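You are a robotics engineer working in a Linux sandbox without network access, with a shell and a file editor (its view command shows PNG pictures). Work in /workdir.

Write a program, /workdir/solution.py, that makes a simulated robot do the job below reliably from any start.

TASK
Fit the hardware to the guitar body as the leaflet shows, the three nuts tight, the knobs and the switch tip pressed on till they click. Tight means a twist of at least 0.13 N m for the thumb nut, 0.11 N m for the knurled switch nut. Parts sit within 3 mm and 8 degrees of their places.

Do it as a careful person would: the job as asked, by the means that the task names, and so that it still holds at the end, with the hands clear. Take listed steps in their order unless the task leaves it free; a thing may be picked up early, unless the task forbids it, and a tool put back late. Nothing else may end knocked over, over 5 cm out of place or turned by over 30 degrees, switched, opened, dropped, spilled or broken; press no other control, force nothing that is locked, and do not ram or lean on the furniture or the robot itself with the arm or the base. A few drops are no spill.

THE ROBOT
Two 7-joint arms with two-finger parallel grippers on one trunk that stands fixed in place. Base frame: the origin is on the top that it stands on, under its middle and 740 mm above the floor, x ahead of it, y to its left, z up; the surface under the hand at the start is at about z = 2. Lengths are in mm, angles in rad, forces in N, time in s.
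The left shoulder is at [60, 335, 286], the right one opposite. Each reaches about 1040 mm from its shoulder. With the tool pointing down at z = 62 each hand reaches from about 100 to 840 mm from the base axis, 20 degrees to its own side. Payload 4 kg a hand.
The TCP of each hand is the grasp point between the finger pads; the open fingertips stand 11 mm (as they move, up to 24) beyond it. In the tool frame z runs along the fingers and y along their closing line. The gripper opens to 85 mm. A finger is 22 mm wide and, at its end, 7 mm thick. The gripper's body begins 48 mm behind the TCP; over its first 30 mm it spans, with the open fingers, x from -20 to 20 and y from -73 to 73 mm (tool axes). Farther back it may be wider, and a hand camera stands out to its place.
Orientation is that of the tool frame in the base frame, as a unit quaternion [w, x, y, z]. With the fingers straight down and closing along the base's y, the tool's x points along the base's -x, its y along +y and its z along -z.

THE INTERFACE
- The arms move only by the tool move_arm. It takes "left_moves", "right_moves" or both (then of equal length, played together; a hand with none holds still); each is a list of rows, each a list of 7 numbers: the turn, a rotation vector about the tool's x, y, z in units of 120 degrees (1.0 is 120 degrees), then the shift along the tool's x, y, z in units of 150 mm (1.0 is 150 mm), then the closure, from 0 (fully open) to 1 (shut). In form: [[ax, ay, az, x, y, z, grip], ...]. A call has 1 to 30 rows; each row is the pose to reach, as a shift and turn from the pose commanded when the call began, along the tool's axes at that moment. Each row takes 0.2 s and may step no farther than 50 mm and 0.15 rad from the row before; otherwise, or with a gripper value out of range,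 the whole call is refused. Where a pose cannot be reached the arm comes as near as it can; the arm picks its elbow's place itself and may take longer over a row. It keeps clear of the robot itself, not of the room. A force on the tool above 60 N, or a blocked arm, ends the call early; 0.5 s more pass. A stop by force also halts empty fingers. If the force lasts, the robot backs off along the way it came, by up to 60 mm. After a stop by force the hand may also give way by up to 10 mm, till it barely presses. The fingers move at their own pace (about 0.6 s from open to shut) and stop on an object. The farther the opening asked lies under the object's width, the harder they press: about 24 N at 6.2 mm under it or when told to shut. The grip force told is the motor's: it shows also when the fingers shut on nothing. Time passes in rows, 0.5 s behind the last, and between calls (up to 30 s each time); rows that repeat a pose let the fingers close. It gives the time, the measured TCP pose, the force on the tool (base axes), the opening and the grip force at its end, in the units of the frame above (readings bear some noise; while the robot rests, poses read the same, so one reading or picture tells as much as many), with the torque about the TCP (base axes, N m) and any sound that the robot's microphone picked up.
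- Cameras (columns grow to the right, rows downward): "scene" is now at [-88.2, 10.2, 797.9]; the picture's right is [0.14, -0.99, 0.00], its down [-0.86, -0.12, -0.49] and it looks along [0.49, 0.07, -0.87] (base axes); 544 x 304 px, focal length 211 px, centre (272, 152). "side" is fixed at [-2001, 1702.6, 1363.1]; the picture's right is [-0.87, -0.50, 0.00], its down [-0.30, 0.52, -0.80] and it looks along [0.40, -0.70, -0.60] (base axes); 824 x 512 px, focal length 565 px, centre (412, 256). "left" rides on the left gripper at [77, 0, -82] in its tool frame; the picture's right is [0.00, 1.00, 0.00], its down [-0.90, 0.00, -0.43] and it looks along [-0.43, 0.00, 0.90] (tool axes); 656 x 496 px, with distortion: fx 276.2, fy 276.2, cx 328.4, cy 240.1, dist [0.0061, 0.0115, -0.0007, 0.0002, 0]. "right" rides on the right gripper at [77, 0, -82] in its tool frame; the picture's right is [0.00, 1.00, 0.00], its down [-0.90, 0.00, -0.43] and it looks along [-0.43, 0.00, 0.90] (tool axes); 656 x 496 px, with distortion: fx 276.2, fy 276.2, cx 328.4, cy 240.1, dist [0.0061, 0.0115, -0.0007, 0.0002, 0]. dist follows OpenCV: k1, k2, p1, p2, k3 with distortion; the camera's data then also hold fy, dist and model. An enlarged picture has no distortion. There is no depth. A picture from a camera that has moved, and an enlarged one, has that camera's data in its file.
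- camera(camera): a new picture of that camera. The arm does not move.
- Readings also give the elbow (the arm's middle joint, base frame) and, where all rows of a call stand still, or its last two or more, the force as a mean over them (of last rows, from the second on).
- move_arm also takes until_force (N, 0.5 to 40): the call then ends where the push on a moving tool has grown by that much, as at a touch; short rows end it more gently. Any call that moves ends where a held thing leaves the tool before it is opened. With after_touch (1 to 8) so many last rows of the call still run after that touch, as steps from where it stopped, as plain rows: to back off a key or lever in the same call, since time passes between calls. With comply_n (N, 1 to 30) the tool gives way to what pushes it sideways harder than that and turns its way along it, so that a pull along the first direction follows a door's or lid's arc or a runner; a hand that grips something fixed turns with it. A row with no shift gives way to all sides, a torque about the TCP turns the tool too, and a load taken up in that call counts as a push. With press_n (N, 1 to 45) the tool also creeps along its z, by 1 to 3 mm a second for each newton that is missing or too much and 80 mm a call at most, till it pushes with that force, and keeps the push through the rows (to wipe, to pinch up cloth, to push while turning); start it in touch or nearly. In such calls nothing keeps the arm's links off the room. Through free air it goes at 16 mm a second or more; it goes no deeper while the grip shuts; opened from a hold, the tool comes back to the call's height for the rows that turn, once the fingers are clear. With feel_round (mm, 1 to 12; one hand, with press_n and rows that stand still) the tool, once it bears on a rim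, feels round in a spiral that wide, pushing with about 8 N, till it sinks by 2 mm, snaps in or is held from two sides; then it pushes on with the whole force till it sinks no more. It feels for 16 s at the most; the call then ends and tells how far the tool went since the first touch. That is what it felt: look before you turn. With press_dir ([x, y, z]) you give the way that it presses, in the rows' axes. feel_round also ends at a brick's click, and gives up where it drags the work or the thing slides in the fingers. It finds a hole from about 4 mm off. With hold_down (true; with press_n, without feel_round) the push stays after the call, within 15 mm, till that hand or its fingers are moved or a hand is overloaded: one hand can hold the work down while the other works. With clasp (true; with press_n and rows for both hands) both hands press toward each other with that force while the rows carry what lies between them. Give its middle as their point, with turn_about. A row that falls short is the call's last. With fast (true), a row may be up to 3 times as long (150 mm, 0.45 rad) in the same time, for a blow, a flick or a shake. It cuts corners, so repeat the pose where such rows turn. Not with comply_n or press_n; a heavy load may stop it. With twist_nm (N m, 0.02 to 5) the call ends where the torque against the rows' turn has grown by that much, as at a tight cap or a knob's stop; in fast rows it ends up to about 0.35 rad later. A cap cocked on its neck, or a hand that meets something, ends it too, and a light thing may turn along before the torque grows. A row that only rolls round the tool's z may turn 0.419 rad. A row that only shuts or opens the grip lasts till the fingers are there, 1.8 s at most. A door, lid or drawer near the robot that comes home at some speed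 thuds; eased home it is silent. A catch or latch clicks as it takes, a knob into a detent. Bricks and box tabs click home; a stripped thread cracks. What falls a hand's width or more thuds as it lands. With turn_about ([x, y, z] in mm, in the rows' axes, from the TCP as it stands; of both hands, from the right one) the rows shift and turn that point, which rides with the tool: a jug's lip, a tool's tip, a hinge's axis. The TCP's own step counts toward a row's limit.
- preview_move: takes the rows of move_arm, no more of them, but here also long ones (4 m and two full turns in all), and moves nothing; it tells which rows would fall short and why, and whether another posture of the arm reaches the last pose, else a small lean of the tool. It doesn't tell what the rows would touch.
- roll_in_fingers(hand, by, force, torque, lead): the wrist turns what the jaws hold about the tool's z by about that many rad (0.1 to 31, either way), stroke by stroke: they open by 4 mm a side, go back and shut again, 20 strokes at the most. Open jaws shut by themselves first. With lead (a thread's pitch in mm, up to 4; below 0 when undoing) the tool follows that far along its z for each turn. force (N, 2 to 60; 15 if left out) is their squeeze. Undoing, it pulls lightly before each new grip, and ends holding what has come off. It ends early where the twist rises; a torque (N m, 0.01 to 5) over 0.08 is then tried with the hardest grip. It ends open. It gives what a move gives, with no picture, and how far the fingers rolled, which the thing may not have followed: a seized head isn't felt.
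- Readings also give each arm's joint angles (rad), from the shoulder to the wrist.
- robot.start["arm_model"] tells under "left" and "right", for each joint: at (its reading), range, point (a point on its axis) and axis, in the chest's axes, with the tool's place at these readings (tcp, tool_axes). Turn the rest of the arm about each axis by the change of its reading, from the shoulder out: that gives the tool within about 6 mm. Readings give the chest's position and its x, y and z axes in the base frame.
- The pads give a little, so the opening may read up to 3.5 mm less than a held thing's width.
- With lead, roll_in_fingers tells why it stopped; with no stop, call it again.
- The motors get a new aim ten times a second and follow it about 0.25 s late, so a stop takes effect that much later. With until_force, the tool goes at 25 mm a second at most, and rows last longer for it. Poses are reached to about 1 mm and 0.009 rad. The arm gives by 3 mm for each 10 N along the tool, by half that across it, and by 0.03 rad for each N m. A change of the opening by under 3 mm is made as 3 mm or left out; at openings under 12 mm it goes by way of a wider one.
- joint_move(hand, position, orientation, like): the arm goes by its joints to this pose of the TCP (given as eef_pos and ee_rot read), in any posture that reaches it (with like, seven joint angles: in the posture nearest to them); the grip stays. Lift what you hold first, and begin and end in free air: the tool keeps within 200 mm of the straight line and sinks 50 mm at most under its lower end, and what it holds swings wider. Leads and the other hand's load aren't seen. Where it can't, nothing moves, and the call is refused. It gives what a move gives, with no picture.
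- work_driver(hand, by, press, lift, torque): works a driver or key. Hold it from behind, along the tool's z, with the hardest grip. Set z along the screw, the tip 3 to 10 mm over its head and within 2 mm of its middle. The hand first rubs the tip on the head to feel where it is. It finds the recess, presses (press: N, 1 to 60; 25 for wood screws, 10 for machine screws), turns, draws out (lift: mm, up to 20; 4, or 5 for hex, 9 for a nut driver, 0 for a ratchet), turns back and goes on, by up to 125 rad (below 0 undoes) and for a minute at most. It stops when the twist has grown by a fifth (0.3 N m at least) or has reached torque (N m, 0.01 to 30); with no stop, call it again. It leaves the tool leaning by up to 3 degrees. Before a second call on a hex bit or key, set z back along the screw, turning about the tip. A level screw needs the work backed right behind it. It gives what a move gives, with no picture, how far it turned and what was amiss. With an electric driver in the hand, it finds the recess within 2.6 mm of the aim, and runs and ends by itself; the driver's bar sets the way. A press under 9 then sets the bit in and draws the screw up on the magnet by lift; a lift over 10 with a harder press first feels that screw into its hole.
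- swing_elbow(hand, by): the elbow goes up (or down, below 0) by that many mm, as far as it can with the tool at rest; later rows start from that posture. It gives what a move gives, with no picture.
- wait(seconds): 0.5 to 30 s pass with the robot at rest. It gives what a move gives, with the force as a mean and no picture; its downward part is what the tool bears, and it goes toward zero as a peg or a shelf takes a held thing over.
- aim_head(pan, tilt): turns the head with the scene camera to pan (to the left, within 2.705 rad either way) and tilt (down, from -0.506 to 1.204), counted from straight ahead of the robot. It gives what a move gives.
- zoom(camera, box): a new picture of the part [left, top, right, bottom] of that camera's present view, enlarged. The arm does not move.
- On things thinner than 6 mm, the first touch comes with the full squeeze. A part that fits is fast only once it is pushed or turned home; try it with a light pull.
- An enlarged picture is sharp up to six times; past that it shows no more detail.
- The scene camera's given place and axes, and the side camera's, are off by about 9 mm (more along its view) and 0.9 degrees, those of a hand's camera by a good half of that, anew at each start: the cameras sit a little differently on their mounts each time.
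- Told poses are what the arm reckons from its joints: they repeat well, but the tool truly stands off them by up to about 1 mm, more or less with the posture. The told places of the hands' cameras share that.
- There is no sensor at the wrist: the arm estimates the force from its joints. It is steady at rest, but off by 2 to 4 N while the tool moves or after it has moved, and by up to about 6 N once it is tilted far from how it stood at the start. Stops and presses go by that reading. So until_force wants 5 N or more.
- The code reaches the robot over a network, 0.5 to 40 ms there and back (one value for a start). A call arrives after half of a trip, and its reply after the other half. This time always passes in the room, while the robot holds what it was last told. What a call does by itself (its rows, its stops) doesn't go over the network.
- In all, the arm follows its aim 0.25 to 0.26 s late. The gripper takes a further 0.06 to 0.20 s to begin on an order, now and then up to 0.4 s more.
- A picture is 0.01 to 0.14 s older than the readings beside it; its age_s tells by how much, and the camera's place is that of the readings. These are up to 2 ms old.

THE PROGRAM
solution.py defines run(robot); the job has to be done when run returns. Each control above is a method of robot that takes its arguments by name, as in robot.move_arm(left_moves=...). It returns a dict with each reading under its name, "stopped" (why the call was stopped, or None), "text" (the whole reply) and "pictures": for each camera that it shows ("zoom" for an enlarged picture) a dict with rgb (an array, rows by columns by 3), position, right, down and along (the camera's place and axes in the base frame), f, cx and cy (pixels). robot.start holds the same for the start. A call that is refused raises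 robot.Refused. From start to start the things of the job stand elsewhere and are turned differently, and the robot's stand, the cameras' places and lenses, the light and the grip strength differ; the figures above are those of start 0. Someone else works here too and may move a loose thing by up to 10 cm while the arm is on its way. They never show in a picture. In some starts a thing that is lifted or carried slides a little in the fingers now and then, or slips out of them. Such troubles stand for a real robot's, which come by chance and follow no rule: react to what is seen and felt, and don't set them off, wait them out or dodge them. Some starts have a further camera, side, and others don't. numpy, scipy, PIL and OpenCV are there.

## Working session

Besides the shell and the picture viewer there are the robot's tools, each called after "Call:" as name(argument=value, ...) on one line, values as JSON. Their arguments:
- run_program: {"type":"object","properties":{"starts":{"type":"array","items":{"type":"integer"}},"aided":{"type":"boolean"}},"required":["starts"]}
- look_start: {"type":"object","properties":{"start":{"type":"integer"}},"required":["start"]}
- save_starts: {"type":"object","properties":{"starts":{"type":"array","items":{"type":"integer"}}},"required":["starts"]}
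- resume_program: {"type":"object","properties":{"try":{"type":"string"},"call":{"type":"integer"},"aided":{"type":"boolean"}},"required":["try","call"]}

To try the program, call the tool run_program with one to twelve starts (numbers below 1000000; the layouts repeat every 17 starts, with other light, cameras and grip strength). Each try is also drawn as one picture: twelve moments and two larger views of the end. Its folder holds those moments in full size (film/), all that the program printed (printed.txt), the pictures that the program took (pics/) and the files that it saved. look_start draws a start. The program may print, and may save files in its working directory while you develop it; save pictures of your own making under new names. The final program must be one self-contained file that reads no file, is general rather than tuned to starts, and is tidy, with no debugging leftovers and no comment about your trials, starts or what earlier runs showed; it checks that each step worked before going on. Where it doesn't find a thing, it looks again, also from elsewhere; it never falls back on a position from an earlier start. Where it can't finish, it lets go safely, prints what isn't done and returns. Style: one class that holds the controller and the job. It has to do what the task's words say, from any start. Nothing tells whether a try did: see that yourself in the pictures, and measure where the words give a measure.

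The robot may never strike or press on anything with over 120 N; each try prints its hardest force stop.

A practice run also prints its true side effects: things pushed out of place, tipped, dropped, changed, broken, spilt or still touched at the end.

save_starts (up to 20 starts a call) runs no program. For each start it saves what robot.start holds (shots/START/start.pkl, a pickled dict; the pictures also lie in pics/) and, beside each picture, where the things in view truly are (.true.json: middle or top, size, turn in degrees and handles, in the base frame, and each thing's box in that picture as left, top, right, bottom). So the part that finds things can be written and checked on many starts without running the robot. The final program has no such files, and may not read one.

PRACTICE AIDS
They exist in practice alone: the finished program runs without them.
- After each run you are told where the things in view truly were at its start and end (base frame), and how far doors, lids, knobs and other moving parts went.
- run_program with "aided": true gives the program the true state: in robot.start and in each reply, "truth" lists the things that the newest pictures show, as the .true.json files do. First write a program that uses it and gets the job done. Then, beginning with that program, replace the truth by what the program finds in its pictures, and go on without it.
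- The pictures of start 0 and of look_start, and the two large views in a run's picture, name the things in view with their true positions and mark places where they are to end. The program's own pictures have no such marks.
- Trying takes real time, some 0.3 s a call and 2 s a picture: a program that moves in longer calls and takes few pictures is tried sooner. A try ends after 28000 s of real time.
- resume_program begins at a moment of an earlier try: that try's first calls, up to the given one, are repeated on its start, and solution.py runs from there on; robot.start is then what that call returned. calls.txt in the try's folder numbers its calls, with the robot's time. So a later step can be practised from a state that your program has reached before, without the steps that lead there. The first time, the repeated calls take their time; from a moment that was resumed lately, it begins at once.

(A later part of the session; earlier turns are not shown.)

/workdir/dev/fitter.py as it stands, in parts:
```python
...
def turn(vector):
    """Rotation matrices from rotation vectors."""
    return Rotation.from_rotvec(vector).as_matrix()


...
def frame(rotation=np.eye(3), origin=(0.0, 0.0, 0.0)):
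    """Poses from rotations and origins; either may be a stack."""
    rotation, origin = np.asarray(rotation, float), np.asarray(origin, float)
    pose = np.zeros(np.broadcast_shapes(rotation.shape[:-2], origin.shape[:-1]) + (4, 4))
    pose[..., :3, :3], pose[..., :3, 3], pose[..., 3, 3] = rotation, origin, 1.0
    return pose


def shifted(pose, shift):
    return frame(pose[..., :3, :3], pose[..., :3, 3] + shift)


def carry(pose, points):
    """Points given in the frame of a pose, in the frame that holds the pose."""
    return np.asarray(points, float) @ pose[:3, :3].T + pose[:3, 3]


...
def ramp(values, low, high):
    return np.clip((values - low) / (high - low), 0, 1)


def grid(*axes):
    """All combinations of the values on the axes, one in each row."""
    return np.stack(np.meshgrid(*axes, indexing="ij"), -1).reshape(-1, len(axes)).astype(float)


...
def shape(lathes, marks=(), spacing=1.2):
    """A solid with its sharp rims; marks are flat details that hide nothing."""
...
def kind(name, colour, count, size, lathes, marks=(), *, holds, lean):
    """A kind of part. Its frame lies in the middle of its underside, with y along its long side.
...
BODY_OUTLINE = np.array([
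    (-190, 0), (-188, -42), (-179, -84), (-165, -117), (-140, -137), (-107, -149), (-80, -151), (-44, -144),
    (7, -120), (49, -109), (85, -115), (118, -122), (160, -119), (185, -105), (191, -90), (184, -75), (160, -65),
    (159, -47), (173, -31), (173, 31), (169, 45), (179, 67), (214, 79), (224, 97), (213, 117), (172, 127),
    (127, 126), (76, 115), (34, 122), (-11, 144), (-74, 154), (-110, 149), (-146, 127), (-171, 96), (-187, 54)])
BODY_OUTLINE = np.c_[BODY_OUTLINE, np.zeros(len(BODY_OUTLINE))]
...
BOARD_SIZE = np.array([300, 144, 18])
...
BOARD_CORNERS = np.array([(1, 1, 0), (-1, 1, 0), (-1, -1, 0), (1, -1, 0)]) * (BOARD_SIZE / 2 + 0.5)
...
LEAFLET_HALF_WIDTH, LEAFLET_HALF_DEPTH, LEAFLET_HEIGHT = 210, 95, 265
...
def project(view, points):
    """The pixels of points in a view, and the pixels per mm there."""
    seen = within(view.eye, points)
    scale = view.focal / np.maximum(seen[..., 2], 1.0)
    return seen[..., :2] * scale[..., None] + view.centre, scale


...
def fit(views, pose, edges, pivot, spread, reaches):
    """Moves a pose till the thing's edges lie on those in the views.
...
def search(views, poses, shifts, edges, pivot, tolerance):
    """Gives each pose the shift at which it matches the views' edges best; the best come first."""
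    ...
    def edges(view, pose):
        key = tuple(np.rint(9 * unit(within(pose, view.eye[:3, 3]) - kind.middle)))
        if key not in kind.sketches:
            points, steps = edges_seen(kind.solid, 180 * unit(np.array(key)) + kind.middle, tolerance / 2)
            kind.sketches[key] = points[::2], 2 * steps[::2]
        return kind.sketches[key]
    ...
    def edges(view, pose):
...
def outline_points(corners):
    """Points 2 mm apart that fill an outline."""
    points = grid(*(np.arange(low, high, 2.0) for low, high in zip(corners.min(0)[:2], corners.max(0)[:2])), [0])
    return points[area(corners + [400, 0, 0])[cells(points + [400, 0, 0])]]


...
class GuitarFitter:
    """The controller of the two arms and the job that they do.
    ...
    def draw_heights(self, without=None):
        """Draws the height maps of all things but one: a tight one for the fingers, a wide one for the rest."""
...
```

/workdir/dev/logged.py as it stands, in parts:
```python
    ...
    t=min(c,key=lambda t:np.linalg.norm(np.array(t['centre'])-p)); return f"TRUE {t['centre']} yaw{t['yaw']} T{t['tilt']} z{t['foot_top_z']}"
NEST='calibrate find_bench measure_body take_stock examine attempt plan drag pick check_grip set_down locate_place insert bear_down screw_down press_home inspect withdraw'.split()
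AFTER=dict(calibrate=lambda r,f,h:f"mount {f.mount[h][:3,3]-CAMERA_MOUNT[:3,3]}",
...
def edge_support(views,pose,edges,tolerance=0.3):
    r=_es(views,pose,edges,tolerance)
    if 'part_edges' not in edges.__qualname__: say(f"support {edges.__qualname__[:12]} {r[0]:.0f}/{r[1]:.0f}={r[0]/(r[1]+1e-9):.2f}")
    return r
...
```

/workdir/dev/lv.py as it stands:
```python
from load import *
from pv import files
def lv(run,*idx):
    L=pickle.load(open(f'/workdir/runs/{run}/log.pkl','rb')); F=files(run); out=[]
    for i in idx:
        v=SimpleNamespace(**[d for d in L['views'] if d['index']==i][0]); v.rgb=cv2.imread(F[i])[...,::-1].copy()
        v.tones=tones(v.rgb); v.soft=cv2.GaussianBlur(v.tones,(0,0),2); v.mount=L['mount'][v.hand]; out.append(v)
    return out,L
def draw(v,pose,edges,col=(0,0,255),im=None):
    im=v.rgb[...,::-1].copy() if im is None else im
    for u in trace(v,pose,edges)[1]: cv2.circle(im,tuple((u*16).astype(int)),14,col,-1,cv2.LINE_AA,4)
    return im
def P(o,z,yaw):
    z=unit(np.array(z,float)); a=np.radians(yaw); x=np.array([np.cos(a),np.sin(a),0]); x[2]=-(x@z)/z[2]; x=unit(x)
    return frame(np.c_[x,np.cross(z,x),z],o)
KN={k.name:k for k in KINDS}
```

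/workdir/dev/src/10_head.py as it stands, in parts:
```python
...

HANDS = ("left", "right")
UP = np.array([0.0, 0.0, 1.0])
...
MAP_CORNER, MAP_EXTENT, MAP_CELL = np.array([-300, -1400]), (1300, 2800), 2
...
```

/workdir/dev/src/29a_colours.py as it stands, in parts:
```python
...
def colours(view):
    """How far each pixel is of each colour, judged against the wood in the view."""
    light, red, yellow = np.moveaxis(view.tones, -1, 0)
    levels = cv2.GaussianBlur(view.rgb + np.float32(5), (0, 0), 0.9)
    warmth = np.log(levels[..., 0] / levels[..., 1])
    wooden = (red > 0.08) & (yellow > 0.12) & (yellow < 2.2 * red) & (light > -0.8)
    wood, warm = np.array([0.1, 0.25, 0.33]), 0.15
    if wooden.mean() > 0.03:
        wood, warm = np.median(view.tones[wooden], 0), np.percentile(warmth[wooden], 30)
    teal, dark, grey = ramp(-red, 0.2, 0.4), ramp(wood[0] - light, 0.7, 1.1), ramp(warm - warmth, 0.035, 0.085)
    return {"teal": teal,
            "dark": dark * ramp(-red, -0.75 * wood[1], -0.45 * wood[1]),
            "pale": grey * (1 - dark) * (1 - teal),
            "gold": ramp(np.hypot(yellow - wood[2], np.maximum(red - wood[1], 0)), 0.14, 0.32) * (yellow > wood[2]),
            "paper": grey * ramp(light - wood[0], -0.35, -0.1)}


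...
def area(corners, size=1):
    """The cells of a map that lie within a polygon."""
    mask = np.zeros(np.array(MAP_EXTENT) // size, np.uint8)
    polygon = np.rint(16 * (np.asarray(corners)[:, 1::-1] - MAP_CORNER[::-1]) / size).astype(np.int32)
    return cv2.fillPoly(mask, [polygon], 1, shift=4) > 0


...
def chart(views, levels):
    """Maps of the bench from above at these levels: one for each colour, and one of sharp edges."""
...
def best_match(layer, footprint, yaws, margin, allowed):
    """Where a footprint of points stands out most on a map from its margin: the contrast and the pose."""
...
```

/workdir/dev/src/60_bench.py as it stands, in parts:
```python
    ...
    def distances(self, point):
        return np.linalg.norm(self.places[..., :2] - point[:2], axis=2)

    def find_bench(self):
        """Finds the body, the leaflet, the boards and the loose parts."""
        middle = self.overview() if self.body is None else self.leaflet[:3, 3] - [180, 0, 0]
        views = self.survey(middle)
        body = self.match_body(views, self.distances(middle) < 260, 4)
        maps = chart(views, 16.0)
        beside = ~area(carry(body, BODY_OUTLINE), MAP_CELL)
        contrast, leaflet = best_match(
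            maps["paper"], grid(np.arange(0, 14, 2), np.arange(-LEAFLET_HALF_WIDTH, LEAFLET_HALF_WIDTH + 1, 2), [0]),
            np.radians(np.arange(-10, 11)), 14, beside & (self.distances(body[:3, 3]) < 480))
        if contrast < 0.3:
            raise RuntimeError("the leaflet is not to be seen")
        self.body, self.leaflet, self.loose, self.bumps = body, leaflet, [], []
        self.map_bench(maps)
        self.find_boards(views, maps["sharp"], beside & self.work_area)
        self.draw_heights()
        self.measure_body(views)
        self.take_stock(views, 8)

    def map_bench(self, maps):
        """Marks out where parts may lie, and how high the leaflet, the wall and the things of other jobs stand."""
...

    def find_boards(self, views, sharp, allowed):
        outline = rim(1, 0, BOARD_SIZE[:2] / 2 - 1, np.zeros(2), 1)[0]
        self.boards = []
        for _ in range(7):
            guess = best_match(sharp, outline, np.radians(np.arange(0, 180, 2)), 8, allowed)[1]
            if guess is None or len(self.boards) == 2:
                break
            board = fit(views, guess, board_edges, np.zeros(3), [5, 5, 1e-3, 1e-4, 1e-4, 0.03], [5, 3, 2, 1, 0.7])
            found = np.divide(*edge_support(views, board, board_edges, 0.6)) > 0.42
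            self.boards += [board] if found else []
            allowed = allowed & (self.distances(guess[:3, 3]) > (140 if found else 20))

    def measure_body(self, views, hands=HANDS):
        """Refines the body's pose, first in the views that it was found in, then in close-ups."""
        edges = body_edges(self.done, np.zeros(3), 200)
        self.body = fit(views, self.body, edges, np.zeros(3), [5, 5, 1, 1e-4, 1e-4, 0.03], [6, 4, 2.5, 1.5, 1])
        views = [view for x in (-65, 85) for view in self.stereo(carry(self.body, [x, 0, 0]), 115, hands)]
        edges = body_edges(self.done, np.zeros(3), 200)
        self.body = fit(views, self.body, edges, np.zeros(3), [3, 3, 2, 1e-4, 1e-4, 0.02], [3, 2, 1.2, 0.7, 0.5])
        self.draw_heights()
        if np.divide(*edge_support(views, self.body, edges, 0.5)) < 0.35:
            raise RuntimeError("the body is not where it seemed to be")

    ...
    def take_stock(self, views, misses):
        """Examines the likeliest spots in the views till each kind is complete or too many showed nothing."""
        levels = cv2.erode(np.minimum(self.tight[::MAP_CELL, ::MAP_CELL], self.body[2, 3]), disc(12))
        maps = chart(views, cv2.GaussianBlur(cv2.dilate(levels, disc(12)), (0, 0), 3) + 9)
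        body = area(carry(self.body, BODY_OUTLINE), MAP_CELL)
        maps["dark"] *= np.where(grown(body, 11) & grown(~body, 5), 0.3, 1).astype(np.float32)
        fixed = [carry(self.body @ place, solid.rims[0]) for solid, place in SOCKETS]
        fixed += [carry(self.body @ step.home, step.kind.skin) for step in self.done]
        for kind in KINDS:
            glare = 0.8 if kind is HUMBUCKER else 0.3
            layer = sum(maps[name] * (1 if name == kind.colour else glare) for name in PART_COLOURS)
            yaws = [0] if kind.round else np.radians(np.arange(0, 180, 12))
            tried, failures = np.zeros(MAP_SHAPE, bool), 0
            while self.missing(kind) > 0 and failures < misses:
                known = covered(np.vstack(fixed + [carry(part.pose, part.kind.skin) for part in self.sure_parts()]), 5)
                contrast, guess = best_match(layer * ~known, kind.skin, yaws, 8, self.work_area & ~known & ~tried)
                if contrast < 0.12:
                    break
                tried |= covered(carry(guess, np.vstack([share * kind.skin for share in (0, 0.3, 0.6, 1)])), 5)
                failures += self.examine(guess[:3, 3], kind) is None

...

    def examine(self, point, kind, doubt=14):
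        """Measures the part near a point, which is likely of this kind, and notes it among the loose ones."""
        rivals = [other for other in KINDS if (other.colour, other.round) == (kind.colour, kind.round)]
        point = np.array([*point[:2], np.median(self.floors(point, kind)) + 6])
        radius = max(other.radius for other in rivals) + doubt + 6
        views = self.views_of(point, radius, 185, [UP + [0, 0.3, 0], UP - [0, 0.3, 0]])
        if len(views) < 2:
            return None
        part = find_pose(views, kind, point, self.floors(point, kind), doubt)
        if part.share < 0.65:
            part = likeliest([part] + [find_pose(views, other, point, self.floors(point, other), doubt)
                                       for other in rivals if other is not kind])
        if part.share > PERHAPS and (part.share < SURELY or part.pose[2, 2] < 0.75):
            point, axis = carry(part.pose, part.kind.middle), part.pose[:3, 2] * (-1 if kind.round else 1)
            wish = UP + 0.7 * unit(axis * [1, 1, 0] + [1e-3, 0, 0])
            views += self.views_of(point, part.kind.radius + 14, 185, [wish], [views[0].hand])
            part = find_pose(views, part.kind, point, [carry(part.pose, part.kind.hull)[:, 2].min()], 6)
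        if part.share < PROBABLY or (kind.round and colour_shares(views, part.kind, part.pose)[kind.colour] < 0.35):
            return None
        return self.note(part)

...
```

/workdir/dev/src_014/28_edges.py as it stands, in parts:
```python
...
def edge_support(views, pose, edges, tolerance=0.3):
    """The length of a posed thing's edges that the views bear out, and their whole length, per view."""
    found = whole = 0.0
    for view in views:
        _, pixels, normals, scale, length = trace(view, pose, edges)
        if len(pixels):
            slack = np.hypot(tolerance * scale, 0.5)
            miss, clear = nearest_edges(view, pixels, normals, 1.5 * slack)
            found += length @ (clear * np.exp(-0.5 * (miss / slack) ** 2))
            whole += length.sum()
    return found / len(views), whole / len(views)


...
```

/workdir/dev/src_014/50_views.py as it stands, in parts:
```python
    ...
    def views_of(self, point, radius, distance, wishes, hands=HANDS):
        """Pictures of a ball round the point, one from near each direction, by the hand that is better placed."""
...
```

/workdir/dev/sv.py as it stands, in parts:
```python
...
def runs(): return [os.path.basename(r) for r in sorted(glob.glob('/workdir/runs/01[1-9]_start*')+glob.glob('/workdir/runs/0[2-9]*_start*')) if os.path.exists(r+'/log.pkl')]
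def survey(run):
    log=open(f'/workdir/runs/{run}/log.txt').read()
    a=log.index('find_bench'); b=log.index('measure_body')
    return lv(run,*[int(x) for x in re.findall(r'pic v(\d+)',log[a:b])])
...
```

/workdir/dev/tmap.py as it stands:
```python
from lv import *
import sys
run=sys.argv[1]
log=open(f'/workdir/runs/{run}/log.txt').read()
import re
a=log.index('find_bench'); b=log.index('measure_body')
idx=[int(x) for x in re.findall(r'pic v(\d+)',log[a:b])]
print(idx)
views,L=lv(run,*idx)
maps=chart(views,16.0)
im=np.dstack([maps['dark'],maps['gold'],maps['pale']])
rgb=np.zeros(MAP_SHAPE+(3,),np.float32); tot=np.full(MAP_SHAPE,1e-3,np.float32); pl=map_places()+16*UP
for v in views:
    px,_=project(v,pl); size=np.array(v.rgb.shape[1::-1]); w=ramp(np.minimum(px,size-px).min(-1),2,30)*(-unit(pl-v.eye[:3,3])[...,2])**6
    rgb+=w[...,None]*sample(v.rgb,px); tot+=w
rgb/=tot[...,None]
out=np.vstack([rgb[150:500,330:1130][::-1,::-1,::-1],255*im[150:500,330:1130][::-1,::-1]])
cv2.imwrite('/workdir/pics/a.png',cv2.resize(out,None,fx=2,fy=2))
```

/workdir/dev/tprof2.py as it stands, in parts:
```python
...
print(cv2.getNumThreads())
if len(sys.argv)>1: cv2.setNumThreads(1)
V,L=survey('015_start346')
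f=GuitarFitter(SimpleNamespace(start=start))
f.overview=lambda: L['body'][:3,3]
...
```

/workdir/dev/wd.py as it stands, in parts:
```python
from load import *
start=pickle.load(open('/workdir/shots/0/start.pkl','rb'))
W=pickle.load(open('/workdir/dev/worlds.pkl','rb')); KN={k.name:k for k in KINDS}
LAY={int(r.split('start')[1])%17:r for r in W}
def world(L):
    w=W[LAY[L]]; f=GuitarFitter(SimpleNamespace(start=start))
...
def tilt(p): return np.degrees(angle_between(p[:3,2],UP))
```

View /workdir/pics/a.png

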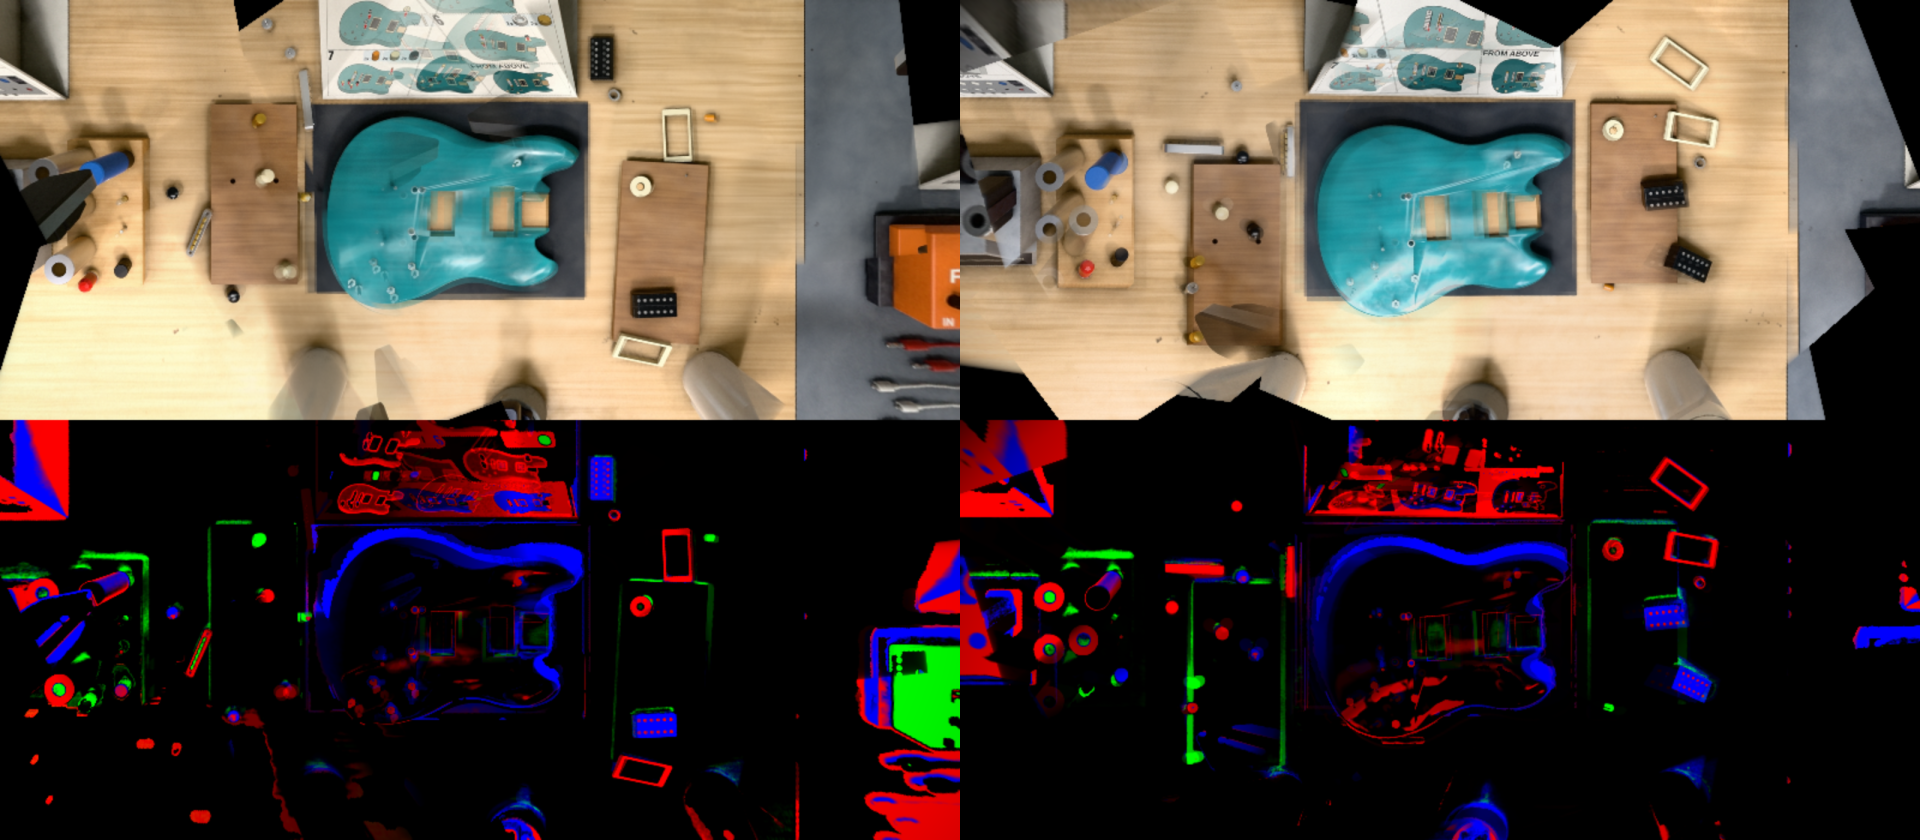

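```bash
cd /workdir/dev; python3 - <<'E'
p='/workdir/dev/src/29a_colours.py'; s=open(p).read()
s=s.replace("wooden = (red > 0.08) & (yellow > 0.12) & (yellow < 2.2 * red) & (light > -0.8)","wooden = (red > 0.08) & (yellow > 0.22) & (yellow < 2.6 * red) & (light > -0.8)")
s=s.replace("np.percentile(warmth[wooden], 30)","np.percentile(warmth[wooden], 35)")
s=s.replace('''            "paper": grey''','''            "brown": ramp(warmth - warm, 0.025, 0.06),
            "paper": grey''')
open(p,'w').write(s)
p='/workdir/dev/src/60_bench.py'; s=open(p).read()
a=s.index("    def find_boards"); b=s.index("    def measure_body")
s=s[:a]+'''    def find_boards(self, views, maps, allowed):
        """Finds the two boards that parts were laid out on, by their colour and their edges."""
        self.boards = []
        for _ in range(2):
            contrast, guess = best_match(maps["brown"], outline_points(BOARD_CORNERS), np.radians(np.arange(-30, 31, 3)),
                                         12, allowed)
            print(round(contrast,2),end=' ')
            if contrast > 0.15:
                self.boards.append(fit(views, guess, board_edges, np.zeros(3), [5, 5, 1e-3, 1e-4, 1e-4, 0.03],
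                                       [8, 5, 3, 2, 1, 0.7]))
                allowed = allowed & (self.distances(guess[:3, 3]) > 200)

'''+s[b:]
s=s.replace('self.find_boards(views, maps["sharp"], beside & self.work_area)','self.find_boards(views, maps, beside & self.work_area)')
open(p,'w').write(s)
E
cat > tboard.py <<'E'
from sv import *
from wd import start
part=sys.argv[1]
for run in runs()[int(part[0])::int(part[2])]:
    V,L=survey(run); f=GuitarFitter(SimpleNamespace(start=start)); f.body,f.leaflet=L['body'],L['leaflet']
    maps=chart(V,16.); f.map_bench(maps); beside=~area(carry(f.body,BODY_OUTLINE),MAP_CELL)
    print(run,end=' '); t=time.process_time(); f.find_boards(V,maps,beside&f.work_area); t=time.process_time()-t
    c,lf=best_match(maps["paper"], grid(np.arange(0, 14, 2), np.arange(-LEAFLET_HALF_WIDTH, LEAFLET_HALF_WIDTH + 1, 2), [0]),np.radians(np.arange(-10, 11)), 14, beside & (f.distances(f.body[:3, 3]) < 480))
    print([ (min((np.linalg.norm(b[:2,3]-o[:2,3]) for o in L['boards']),default=-1).round(1).item(),round(float(np.divide(*edge_support(V,b,board_edges,.6))),2)) for b in f.boards],'cpu %.1f'%t,'leaflet %.2f'%c,lf[:2,3]-L['leaflet'][:2,3],flush=True)
E
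./build.sh logged.py; export OMP_NUM_THREADS=1 OPENBLAS_NUM_THREADS=1; (python3 tboard.py 0/2; python3 tstock.py 0/2) > /tmp/new.txt & (python3 tboard.py 1/2; python3 tstock.py 1/2) > /tmp/new2.txt; wait; cat /tmp/new.txt /tmp/new2.txt | grep leaflet | sort;  cat /tmp/new.txt /tmp/new2.txt | grep -v leaflet | sort | cut -c1-60,130-
```

```text
012_start0 0.8 0.61 [(0.7, 0.73), (1.3, 0.57)] cpu 2.7 leaflet 0.52 [0. 0.]
012_start7 0.78 0.6 [(0.3, 0.7), (0.9, 0.64)] cpu 2.7 leaflet 0.63 [2. 0.]
014_start1 0.82 0.65 [(0.7, 0.58), (0.8, 0.62)] cpu 2.3 leaflet 0.62 [-4.  0.]
014_start10 0.72 0.71 [(0.0, 0.59), (0.0, 0.53)] cpu 2.4 leaflet 0.46 [0. 0.]
014_start2 0.74 0.7 [(0.0, 0.61), (0.0, 0.59)] cpu 2.9 leaflet 0.51 [0. 0.]
014_start3 0.79 0.6 [(0.9, 0.65), (0.4, 0.47)] cpu 2.6 leaflet 0.59 [-2. -2.]
014_start4 0.82 0.75 [(0.0, 0.56), (0.0, 0.7)] cpu 2.6 leaflet 0.59 [0. 2.]
014_start5 0.53 0.41 [(2.0, 0.66), (31.7, 0.2)] cpu 2.7 leaflet 0.21 [0. 0.]
014_start6 0.79 0.77 [(0.0, 0.67), (0.0, 0.58)] cpu 2.5 leaflet 0.58 [0. 0.]
014_start8 0.7 0.63 [(1.9, 0.51), (1.7, 0.58)] cpu 2.6 leaflet 0.56 [2. 0.]
015_start340 0.78 0.71 [(0.0, 0.76), (0.0, 0.58)] cpu 2.5 leaflet 0.56 [0. 0.]
015_start342 0.73 0.6 [(0.0, 0.43), (0.0, 0.46)] cpu 2.4 leaflet 0.54 [0. 0.]
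015_start343 0.53 0.51 [(0.0, 0.54), (0.0, 0.52)] cpu 2.8 leaflet 0.46 [0. 0.]
015_start345 0.73 0.5 [(0.3, 0.43), (673.2, 0.31)] cpu 2.6 leaflet 0.57 [2. 0.]
015_start346 0.74 0.72 [(5.4, 0.4), (3.6, 0.56)] cpu 2.3 leaflet 0.63 [0. 0.]
015_start347 0.86 0.8 [(0.0, 0.72), (0.0, 0.65)] cpu 2.3 leaflet 0.63 [2. 0.]
015_start352 0.66 0.63 [(0.0, 0.51), (0.0, 0.6)] cpu 2.5 leaflet 0.43 [0. 0.]
015_start354 0.84 0.76 [(0.0, 0.72), (0.0, 0.63)] cpu 2.6 leaflet 0.55 [ 0. -2.]
015_start356 0.72 0.61 [(8.0, 0.7), (0.1, 0.49)] cpu 2.8 leaflet 0.46 [0. 0.]
012_start0 L 0 found 17 / 17 [] misses 0  LOST []
012_start7 L 7 found 17 / 17 ['humbuc:13'] misses 0  LOST []
014_start1 L 1 found 16 / 16 [] misses 14 bridge[302 732] br2 668] switch LOST []
014_start10 L 10 found 15 / 15 [] misses 17 knurle[ 576 -324 knurle[292  26 LOST []
014_start2 L 2 found 17 / 17 ['humbuc:17'] misses 0  LOST []
014_start3 L 3 found 17 / 17 ['humbuc:12'] misses 0  LOST []
014_start4 L 4 found 17 / 17 [] misses 0  LOST []
014_start5 L 5 found 17 / 17 ['humbuc:18'] misses 2 bridge[2
014_start6 L 6 found 17 / 17 [] misses 0  LOST []
014_start8 L 8 found 16 / 16 [] misses 9 cream [ 222 -210] t[276 430] th LOST []
015_start340 L 0 found 17 / 17 ['humbuc:16'] misses 0  LOST 
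015_start342 L 2 found 17 / 17 [] misses 0  LOST []
015_start343 L 3 found 17 / 17 ['bridge:15'] misses 4 bridge
015_start345 L 5 found 17 / 17 ['humbuc:12'] misses 1 thumb 
015_start346 L 6 found 17 / 17 [] misses 0  LOST []
015_start347 L 7 found 17 / 17 [] misses 1 switch[392  30] L
015_start352 L 12 found 16 / 16 [] misses 8 knurle[ 190 -408 knurle[ 656 -2 LOST []
015_start354 L 14 found 15 / 15 [] misses 17 bridge[ 136 -66-658] knurle[  3 LOST []
015_start356 L 16 found 17 / 17 ['bridge:11'] misses 2 bridg
```

```bash
cd /workdir/dev; python3 - <<'E'
p='/workdir/dev/src/29a_colours.py'; s=open(p).read()
s=s.replace("wooden = (red > 0.08) & (yellow > 0.22) & (yellow < 2.6 * red) & (light > -0.8)","wooden = (red > 0.08) & (yellow > 0.12) & (yellow < 2.6 * red) & (light > -0.8)")
s=s.replace('''    if wooden.mean() > 0.03:
''','''    if wooden.mean() > 0.03:
        wooden &= yellow > np.percentile(yellow[wooden], 85) - 0.15
''')
open(p,'w').write(s)
p='/workdir/dev/src/60_bench.py'; s=open(p).read()
s=s.replace('''                self.boards.append(fit(views, guess, board_edges, np.zeros(3), [5, 5, 1e-3, 1e-4, 1e-4, 0.03],
                                       [8, 5, 3, 2, 1, 0.7]))
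''','''                fits = [fit(views, shifted(guess, shift), board_edges, np.zeros(3), [5, 5, 1e-3, 1e-4, 1e-4, 0.03],
                            [5, 3, 2, 1, 0.7]) for shift in grid([-7, 0, 7], [-4, 4], [0])]
                self.boards.append(max(fits, key=lambda board: edge_support(views, board, board_edges, 0.6)[0]))
''')
open(p,'w').write(s)
E
./build.sh logged.py; export OMP_NUM_THREADS=1 OPENBLAS_NUM_THREADS=1; (python3 tboard.py 0/2; python3 tstock.py 0/2) > /tmp/new.txt & (python3 tboard.py 1/2; python3 tstock.py 1/2) > /tmp/new2.txt; wait; cat /tmp/new.txt /tmp/new2.txt | grep leaflet | sort;  cat /tmp/new.txt /tmp/new2.txt | grep -v leaflet | sort | sed -E 's/(misses [0-9]+).*LOST/\1 LOST/'
```

```text
012_start0 0.8 0.61 [(0.7, 0.73), (1.3, 0.57)] cpu 3.7 leaflet 0.52 [0. 0.]
012_start7 0.78 0.6 [(0.1, 0.71), (0.9, 0.64)] cpu 3.9 leaflet 0.63 [2. 0.]
014_start1 0.82 0.64 [(0.7, 0.58), (0.8, 0.63)] cpu 3.6 leaflet 0.62 [-4.  0.]
014_start10 0.72 0.7 [(0.0, 0.59), (0.0, 0.53)] cpu 3.6 leaflet 0.47 [0. 0.]
014_start2 0.75 0.7 [(0.0, 0.61), (0.0, 0.59)] cpu 4.1 leaflet 0.51 [0. 0.]
014_start3 0.78 0.6 [(0.9, 0.65), (0.4, 0.47)] cpu 3.8 leaflet 0.58 [-2.  0.]
014_start4 0.82 0.75 [(0.0, 0.56), (0.0, 0.7)] cpu 4.5 leaflet 0.59 [0. 2.]
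014_start5 0.51 0.44 [(0.9, 0.71), (25.4, 0.2)] cpu 4.1 leaflet 0.61 [-2.  0.]
014_start6 0.77 0.73 [(0.1, 0.58), (0.0, 0.68)] cpu 3.7 leaflet 0.58 [0. 0.]
014_start8 0.7 0.63 [(2.0, 0.51), (2.2, 0.58)] cpu 4.1 leaflet 0.56 [2. 0.]
015_start340 0.79 0.71 [(0.0, 0.76), (0.0, 0.58)] cpu 3.7 leaflet 0.56 [0. 0.]
015_start342 0.74 0.6 [(0.0, 0.43), (0.5, 0.47)] cpu 3.9 leaflet 0.54 [0. 0.]
015_start343 0.62 0.56 [(0.0, 0.52), (0.0, 0.54)] cpu 3.8 leaflet 0.64 [0. 0.]
015_start345 0.73 0.5 [(0.1, 0.44), (675.8, 0.24)] cpu 3.8 leaflet 0.57 [2. 0.]
015_start346 0.74 0.72 [(0.4, 0.46), (0.0, 0.6)] cpu 4.0 leaflet 0.63 [0. 0.]
015_start347 0.86 0.8 [(0.0, 0.72), (0.0, 0.65)] cpu 3.9 leaflet 0.63 [2. 0.]
015_start352 0.66 0.63 [(0.9, 0.52), (1.0, 0.6)] cpu 4.0 leaflet 0.43 [0. 0.]
015_start354 0.84 0.76 [(0.1, 0.72), (0.0, 0.63)] cpu 3.9 leaflet 0.55 [ 0. -2.]
015_start356 0.72 0.61 [(0.0, 0.75), (0.2, 0.49)] cpu 3.7 leaflet 0.46 [0. 0.]
012_start0 L 0 found 17 / 17 [] misses 0 LOST []
012_start7 L 7 found 17 / 17 ['humbuc:13'] misses 0 LOST []
014_start1 L 1 found 16 / 16 [] misses 14 LOST []
014_start10 L 10 found 15 / 15 [] misses 17 LOST []
014_start2 L 2 found 17 / 17 ['humbuc:15'] misses 0 LOST []
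014_start3 L 3 found 17 / 17 ['humbuc:12'] misses 0 LOST []
014_start4 L 4 found 17 / 17 [] misses 0 LOST []
014_start5 L 5 found 17 / 17 ['humbuc:18'] misses 1 LOST []
014_start6 L 6 found 17 / 17 [] misses 0 LOST []
014_start8 L 8 found 16 / 16 [] misses 9 LOST []
015_start340 L 0 found 17 / 17 ['humbuc:18'] misses 0 LOST []
015_start342 L 2 found 17 / 17 [] misses 0 LOST []
015_start343 L 3 found 17 / 17 ['bridge:15'] misses 4 LOST []
015_start345 L 5 found 17 / 17 ['humbuc:12'] misses 1 LOST []
015_start346 L 6 found 17 / 17 [] misses 0 LOST []
015_start347 L 7 found 17 / 17 [] misses 1 LOST []
015_start352 L 12 found 16 / 16 [] misses 8 LOST []
015_start354 L 14 found 15 / 15 [] misses 17 LOST []
015_start356 L 16 found 17 / 17 ['bridge:11'] misses 2 LOST []
```

```bash
cd /workdir/dev; python3 - <<'E'
p='/workdir/dev/src/60_bench.py'; s=open(p).read()
s=s.replace("grid([-7, 0, 7], [-4, 4], [0])]","grid(range(-28, 29, 8), [-4, 4], [0])]")
s=s.replace("            print(round(contrast,2),end=' ')\n","")
s=s.replace("failures += self.examine(guess[:3, 3], kind) is None","failures += self.examine(guess[:3, 3], kind, 12 + kind.radius / 4) is None")
s=s.replace("def examine(self, point, kind, doubt=14):","def examine(self, point, kind, doubt):")
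s=s.replace('"""Measures the part near a point, which is likely of this kind, and notes it among the loose ones."""','"""Measures the part within the doubt of a point, likely one of this kind, and notes it among the loose."""')
open(p,'w').write(s)
p='/workdir/dev/src/10_head.py'; s=open(p).read()
s=s.replace('''HANDS = ("left", "right")''','''cv2.setNumThreads(1)

HANDS = ("left", "right")''')
open(p,'w').write(s)
s=open('tboard.py').read().replace("runs()[int(part[0])::int(part[2])]","[r for r in runs() if r.endswith(('t5','345','346','342'))]").replace("(min((np.linalg.norm(b[:2,3]-o[:2,3]) for o in L['boards']),default=-1).round(1).item(),","(b[:2,3],")
open('/tmp/tb.py','w').write(s)
E
./build.sh logged.py; export OMP_NUM_THREADS=1 OPENBLAS_NUM_THREADS=1; PYTHONPATH=. python3 /tmp/tb.py 0/1; cat mock.py | head -60; python3 -c "
import numpy; numpy.show_config()" | grep -iE "name|thread" | head
```

```text
from wd import *
import fitter
class Refused(Exception): pass
class Mock:
    Refused=Refused
    def __init__(s): s.start=start; s.st=dict(start); s.rng=np.random.default_rng(1); s.n=0
    def pose(s,h):
        w,x,y,z=s.st[h+'_ee_rot']; return frame(Rotation.from_quat([x,y,z,w]).as_matrix(),s.st[h+'_eef_pos'])
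    def out(s,**k): s.st={**s.st,'stopped':None,'text':'','heard':'',**k}; return s.st
    def move_arm(s,**k):
        h='left' if 'left_moves' in k else 'right'; R=np.array(k[h+'_moves']); assert len(R)<=30; s.n+=len(R)
        P=frame(turn(R[:,:3]*np.radians(120)),R[:,3:6]*150); D=np.linalg.inv(np.r_[[np.eye(4)],P[:-1]])@P
        assert np.linalg.norm(D[:,:3,3],axis=1).max()<50 and np.linalg.norm(rotvec(D),axis=1).max()<.15
        p=s.pose(h)@P[-1]; x,y,z,w=Rotation.from_matrix(p[:3,:3]).as_quat(); wd=85*(1-R[-1,6])
        if wd==0: wd=getattr(s,'w',0)
        return s.out(**{h+'_eef_pos':list(p[:3,3]),h+'_ee_rot':[w,x,y,z],h+'_grip_width':wd},heard='snap' if k.get('until_force',0)>30 and s.rng.random()<.6 else '')
    def preview_move(s,**k): return dict(text='')
    def wait(s,**k): return s.out()
    def joint_move(s,**k): return s.out()
    def roll_in_fingers(s,**k): return s.out(stopped='the twist at the wrist rose to the torque asked for' if s.rng.random()<.6 else 'nothing')
f=world(int(sys.argv[1])); m=f.robot=Mock(); f.prepare=lambda:True
f.look=lambda h,p,r:SimpleNamespace(tool=f.aim[h],eye=f.aim[h]@CAMERA_MOUNT)
S=lambda k,p:SimpleNamespace(kind=k,pose=p,share=.8,merit=-p[2,3])
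fitter.refit=lambda v,k,p,*a:S(k,p); fitter.search=lambda v,p,*a:p; fitter.fit=lambda v,p,*a:p; fitter.edge_support=lambda *a:(1,1)
from tp4 import settle
_pick=f.pick
def pick(p): m.w=p.width; print('pick',p.part.kind.name,p.hand,p.direct,m.n); _pick(p)
f.pick=pick; _lg=f.let_go
def lg(h,o):
    if f.held[h]: m.last=f.aim[h]@np.linalg.inv(f.held[h].grip)
    _lg(h,o)
f.let_go=lg; _dr=f.drag
def dr(p): m.last=p.pose; m.drag=True; print('drag'); _dr(p)
f.drag=dr
def ex(pt,k,d=14):
    p=settle(k,m.last); p[:2,3]+=pt[:2]-carry(p,k.middle)[:2]; return f.note(S(k,p))
f.examine=ex
for k in KINDS:
    while f.missing(k)>0: f.note(S(k,frame(origin=[p for p in f.free_spots(k) if p[0]>120][0])))
f.run()
      "name": "gcc",
      "name": "cython",
      "name": "gcc",
      "name": "scipy-openblas",
      "openblas configuration": "OpenBLAS 0.3.30  USE64BITINT DYNAMIC_ARCH NO_AFFINITY Haswell MAX_THREADS=64",
      "name": "scipy-openblas",
      "openblas configuration": "OpenBLAS 0.3.30  USE64BITINT DYNAMIC_ARCH NO_AFFINITY Haswell MAX_THREADS=64",Traceback (most recent call last):
  File "/tmp/tb.py", line 1, in <module>
    from sv import *
  File "/workdir/dev/sv.py", line 1, in <module>
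    from lv import *
  File "/workdir/dev/lv.py", line 1, in <module>
    from load import *
  File "/workdir/dev/load.py", line 1, in <module>
    import sys,glob,pickle,cv2,numpy as np,importlib,time
ModuleNotFoundError: No module named 'cv2'
numpy/__config__.py:155: UserWarning: Install `pyyaml` for better output
  warnings.warn("Install `pyyaml` for better output", stacklevel=1)
```

```bash
cd /workdir/dev; export OMP_NUM_THREADS=1 OPENBLAS_NUM_THREADS=1; sed -e "s/np.dstack(\[maps\['dark'\],maps\['gold'\],maps\['pale'\]\])/np.dstack([maps['brown'],maps['brown'],maps['sharp']])/" tmap.py > tmap2.py; python3 tmap2.py 014_start5 2>/dev/null; cp ../pics/a.png /tmp/a1.png; python3 tmap2.py 015_start345 2>/dev/null; python3 -c "
import cv2,numpy as np
a=cv2.imread('/tmp/a1.png'); b=cv2.imread('/workdir/pics/a.png'); cv2.imwrite('/workdir/pics/a.png',cv2.resize(np.hstack([a,b]),None,fx=.55,fy=.55,interpolation=cv2.INTER_AREA))"; grep -E "mount|support Guitar" ../runs/015_start345/log.txt ../runs/015_start342/log.txt ../runs/015_start346/log.txt | cut -c1-120
```

```text
[8, 9, 10, 11, 12, 13, 14, 15, 16, 17, 18, 19]
[8, 9, 10, 11, 12, 13, 14, 15, 16, 17, 18, 19]
../runs/015_start345/log.txt: support GuitarFitter 125/138=0.90
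../runs/015_start345/log.txt: support GuitarFitter 125/138=0.90
../runs/015_start345/log.txt:  mount [-7.05  0.81  3.55]
../runs/015_start345/log.txt: support GuitarFitter 128/143=0.90
../runs/015_start345/log.txt: support GuitarFitter 128/143=0.90
../runs/015_start345/log.txt:  mount [-1.37 -0.61  8.05]
../runs/015_start342/log.txt: support GuitarFitter 132/144=0.91
../runs/015_start342/log.txt: support GuitarFitter 132/144=0.91
../runs/015_start342/log.txt:  mount [0.62 0.87 8.82]
../runs/015_start342/log.txt: support GuitarFitter 120/138=0.87
../runs/015_start342/log.txt: support GuitarFitter 120/138=0.87
../runs/015_start342/log.txt:  mount [-1.16 -1.57 -1.64]
../runs/015_start346/log.txt: support GuitarFitter 121/140=0.86
../runs/015_start346/log.txt: support GuitarFitter 121/140=0.86
../runs/015_start346/log.txt:  mount [ 5.25 -5.36 -3.27]
../runs/015_start346/log.txt: support GuitarFitter 129/134=0.96
../runs/015_start346/log.txt: support GuitarFitter 129/134=0.96
../runs/015_start346/log.txt:  mount [ 0.19  1.35 -7.66]
```

View /workdir/pics/a.png

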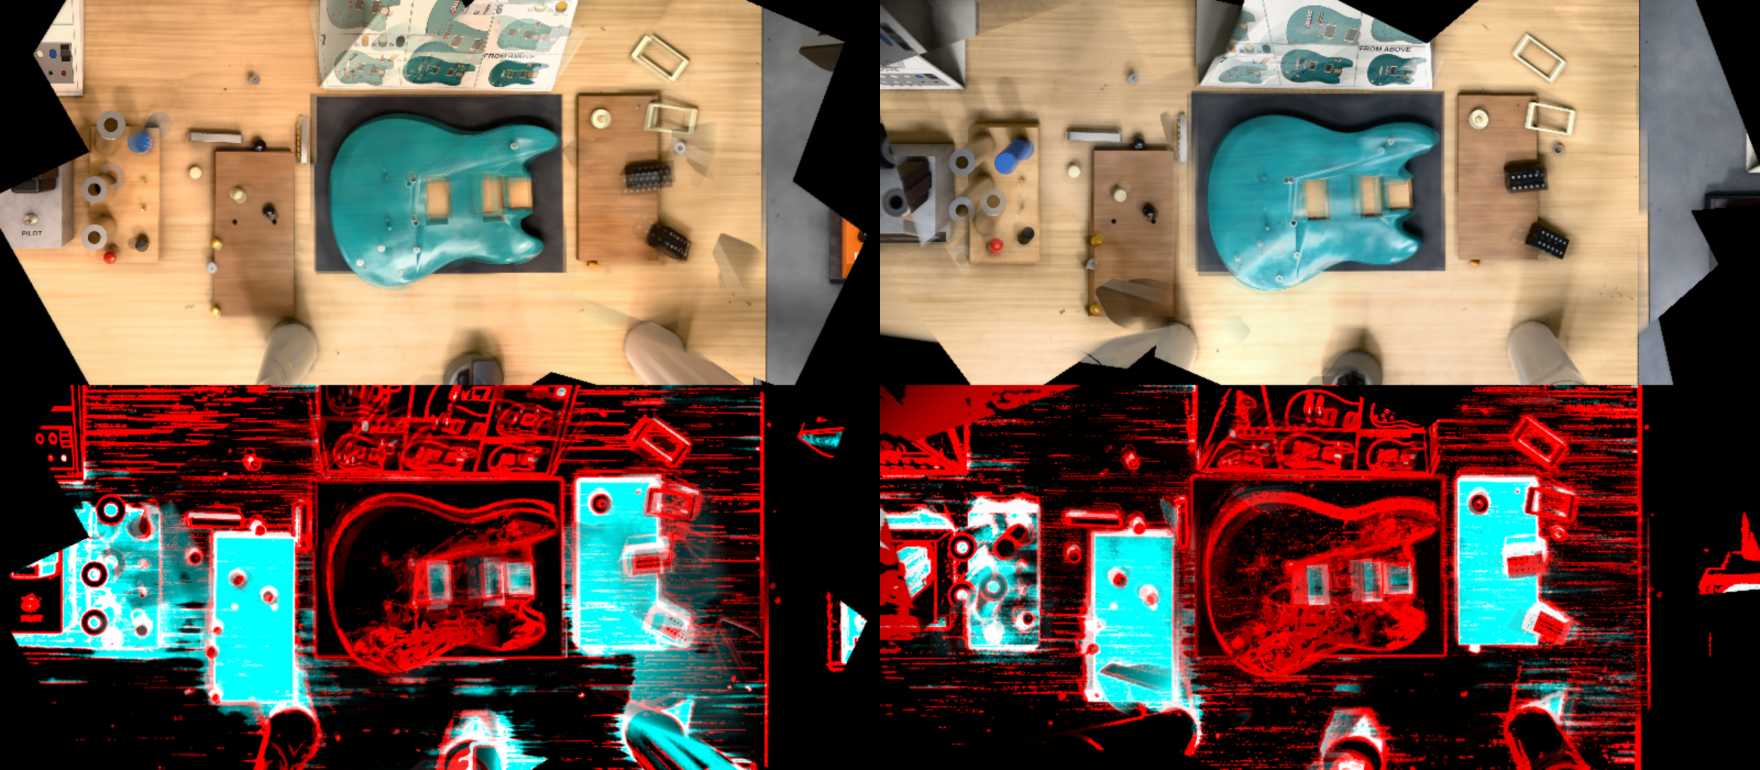

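```bash
cd /workdir/dev; python3 - <<'E'
p='/workdir/dev/src/60_bench.py'; s=open(p).read()
a=s.index("    def find_boards"); b=s.index("    def measure_body")
s=s[:a]+'''    def find_boards(self, brown, allowed):
        """Finds the two boards that parts lie on by their colour, and measures each in closer views."""
        for _ in range(2):
            contrast, guess = best_match(brown, outline_points(BOARD_CORNERS), np.radians(range(-30, 31, 3)), 12, allowed)
            if contrast < 0.15:
                break
            allowed = allowed & (self.distances(guess[:3, 3]) > 200)
            views = self.views_of(guess[:3, 3] + BOARD_SIZE[2] * UP, 175, 320, [UP + [0.25, 0, 0], UP - [0.25, 0, 0]])
            poses = search(views, guess @ frame(turn(np.radians(range(-5, 6))[:, None] * UP)),
                           grid(range(-30, 31, 2), range(-30, 31, 2), [0]), board_edges, np.zeros(3), 2.5)
            fits = [fit(views, pose, board_edges, np.zeros(3), [5, 5, 1e-3, 1e-4, 1e-4, 0.03], [5, 3, 2, 1, 0.7])
                    for pose in [guess, *poses[:3]]]
            self.boards.append(max(fits, key=lambda board: edge_support(views, board, board_edges, 0.6)[0]))
        self.draw_heights()

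'''+s[b:]
s=s.replace('''self.body, self.leaflet, self.loose, self.bumps = body, leaflet, [], []
        self.map_bench(maps)
        self.find_boards(views, maps, beside & self.work_area)
        self.draw_heights()
''','''self.body, self.leaflet, self.boards, self.loose, self.bumps = body, leaflet, [], [], []
        self.map_bench(maps)
        self.draw_heights()
        self.find_boards(maps["brown"], beside & self.work_area)
''')
open(p,'w').write(s)
E
grep -n "def views_of" -A16 src/50_views.py | tail -8; sed -i "s/b=log.index('measure_body')/b=min(log.index('measure_body'),(log+'find_boards').index('find_boards'))/" sv.py tmap.py tmap2.py; sed -i "s/NEST='calibrate find_bench /NEST='calibrate find_bench find_boards /" logged.py; ./build.sh logged.py; cat > /tmp/t.py <<'E'
from sv import *
from wd import start
for run in ('014_start5','015_start345'):
    V,L=survey(run); f=GuitarFitter(SimpleNamespace(start=start)); f.body,f.leaflet=L['body'],L['leaflet']
    maps=chart(V,16.); f.map_bench(maps); beside=~area(carry(f.body,BODY_OUTLINE),MAP_CELL)
    f.views_of=lambda p,*a:sorted(V,key=lambda v:np.linalg.norm(project(v,p)[0]-v.centre*0-np.array(v.rgb.shape[1::-1])/2))[:2]
    f.find_boards(maps['brown'],beside&f.work_area); print([b[:2,3] for b in f.boards])
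E
cp /tmp/t.py tb.py; export OMP_NUM_THREADS=1 OPENBLAS_NUM_THREADS=1; python3 tb.py; rm tb.py
```

```text
83-                taken.append(unit((pose @ CAMERA_MOUNT)[:3, 3] - point))
84-                if self.fly(hand, pose, None if self.held[hand] else FULL_OPENING):
85-                    views.append(self.look(hand, point, radius))
86-            if len(views) == len(wishes):
87-                break
88-        return views
89-
90-    def stereo(self, point, radius, hands=HANDS):
[array([272.63, 396.13]), array([ 374.55, -265.15])]
[array([ 373.88, -264.28]), array([273.13, 396.54])]
```

```bash
cd /workdir/dev; python3 - <<'E'
p='/workdir/dev/src/60_bench.py'; s=open(p).read()
s=s.replace('''    def find_boards(self, brown, allowed):
        """Finds the two boards that parts lie on by their colour, and measures each in closer views."""
''','''    def find_boards(self, brown, allowed):
        """Finds the two boards that parts lie on by their colour; returns the closer views they are measured in."""
        closer = []
''')
s=s.replace('''            self.boards.append(max(fits, key=lambda board: edge_support(views, board, board_edges, 0.6)[0]))
        self.draw_heights()
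''','''            self.boards.append(max(fits, key=lambda board: edge_support(views, board, board_edges, 0.6)[0]))
            closer += views
        self.draw_heights()
        return closer
''')
s=s.replace('''        self.find_boards(maps["brown"], beside & self.work_area)
        self.measure_body(views)
        self.take_stock(views, 8)
''','''        closer = self.find_boards(maps["brown"], beside & self.work_area)
        self.measure_body(views)
        self.take_stock(views + closer, 8)
''')
open(p,'w').write(s)
p='/workdir/dev/src/28_edges.py'; s=open(p).read()
s=s.replace("return found / len(views), whole / len(views)","return found / max(len(views), 1), whole / max(len(views), 1)")
open(p,'w').write(s)
E
./build.sh logged.py
```

```text
(no output)
```

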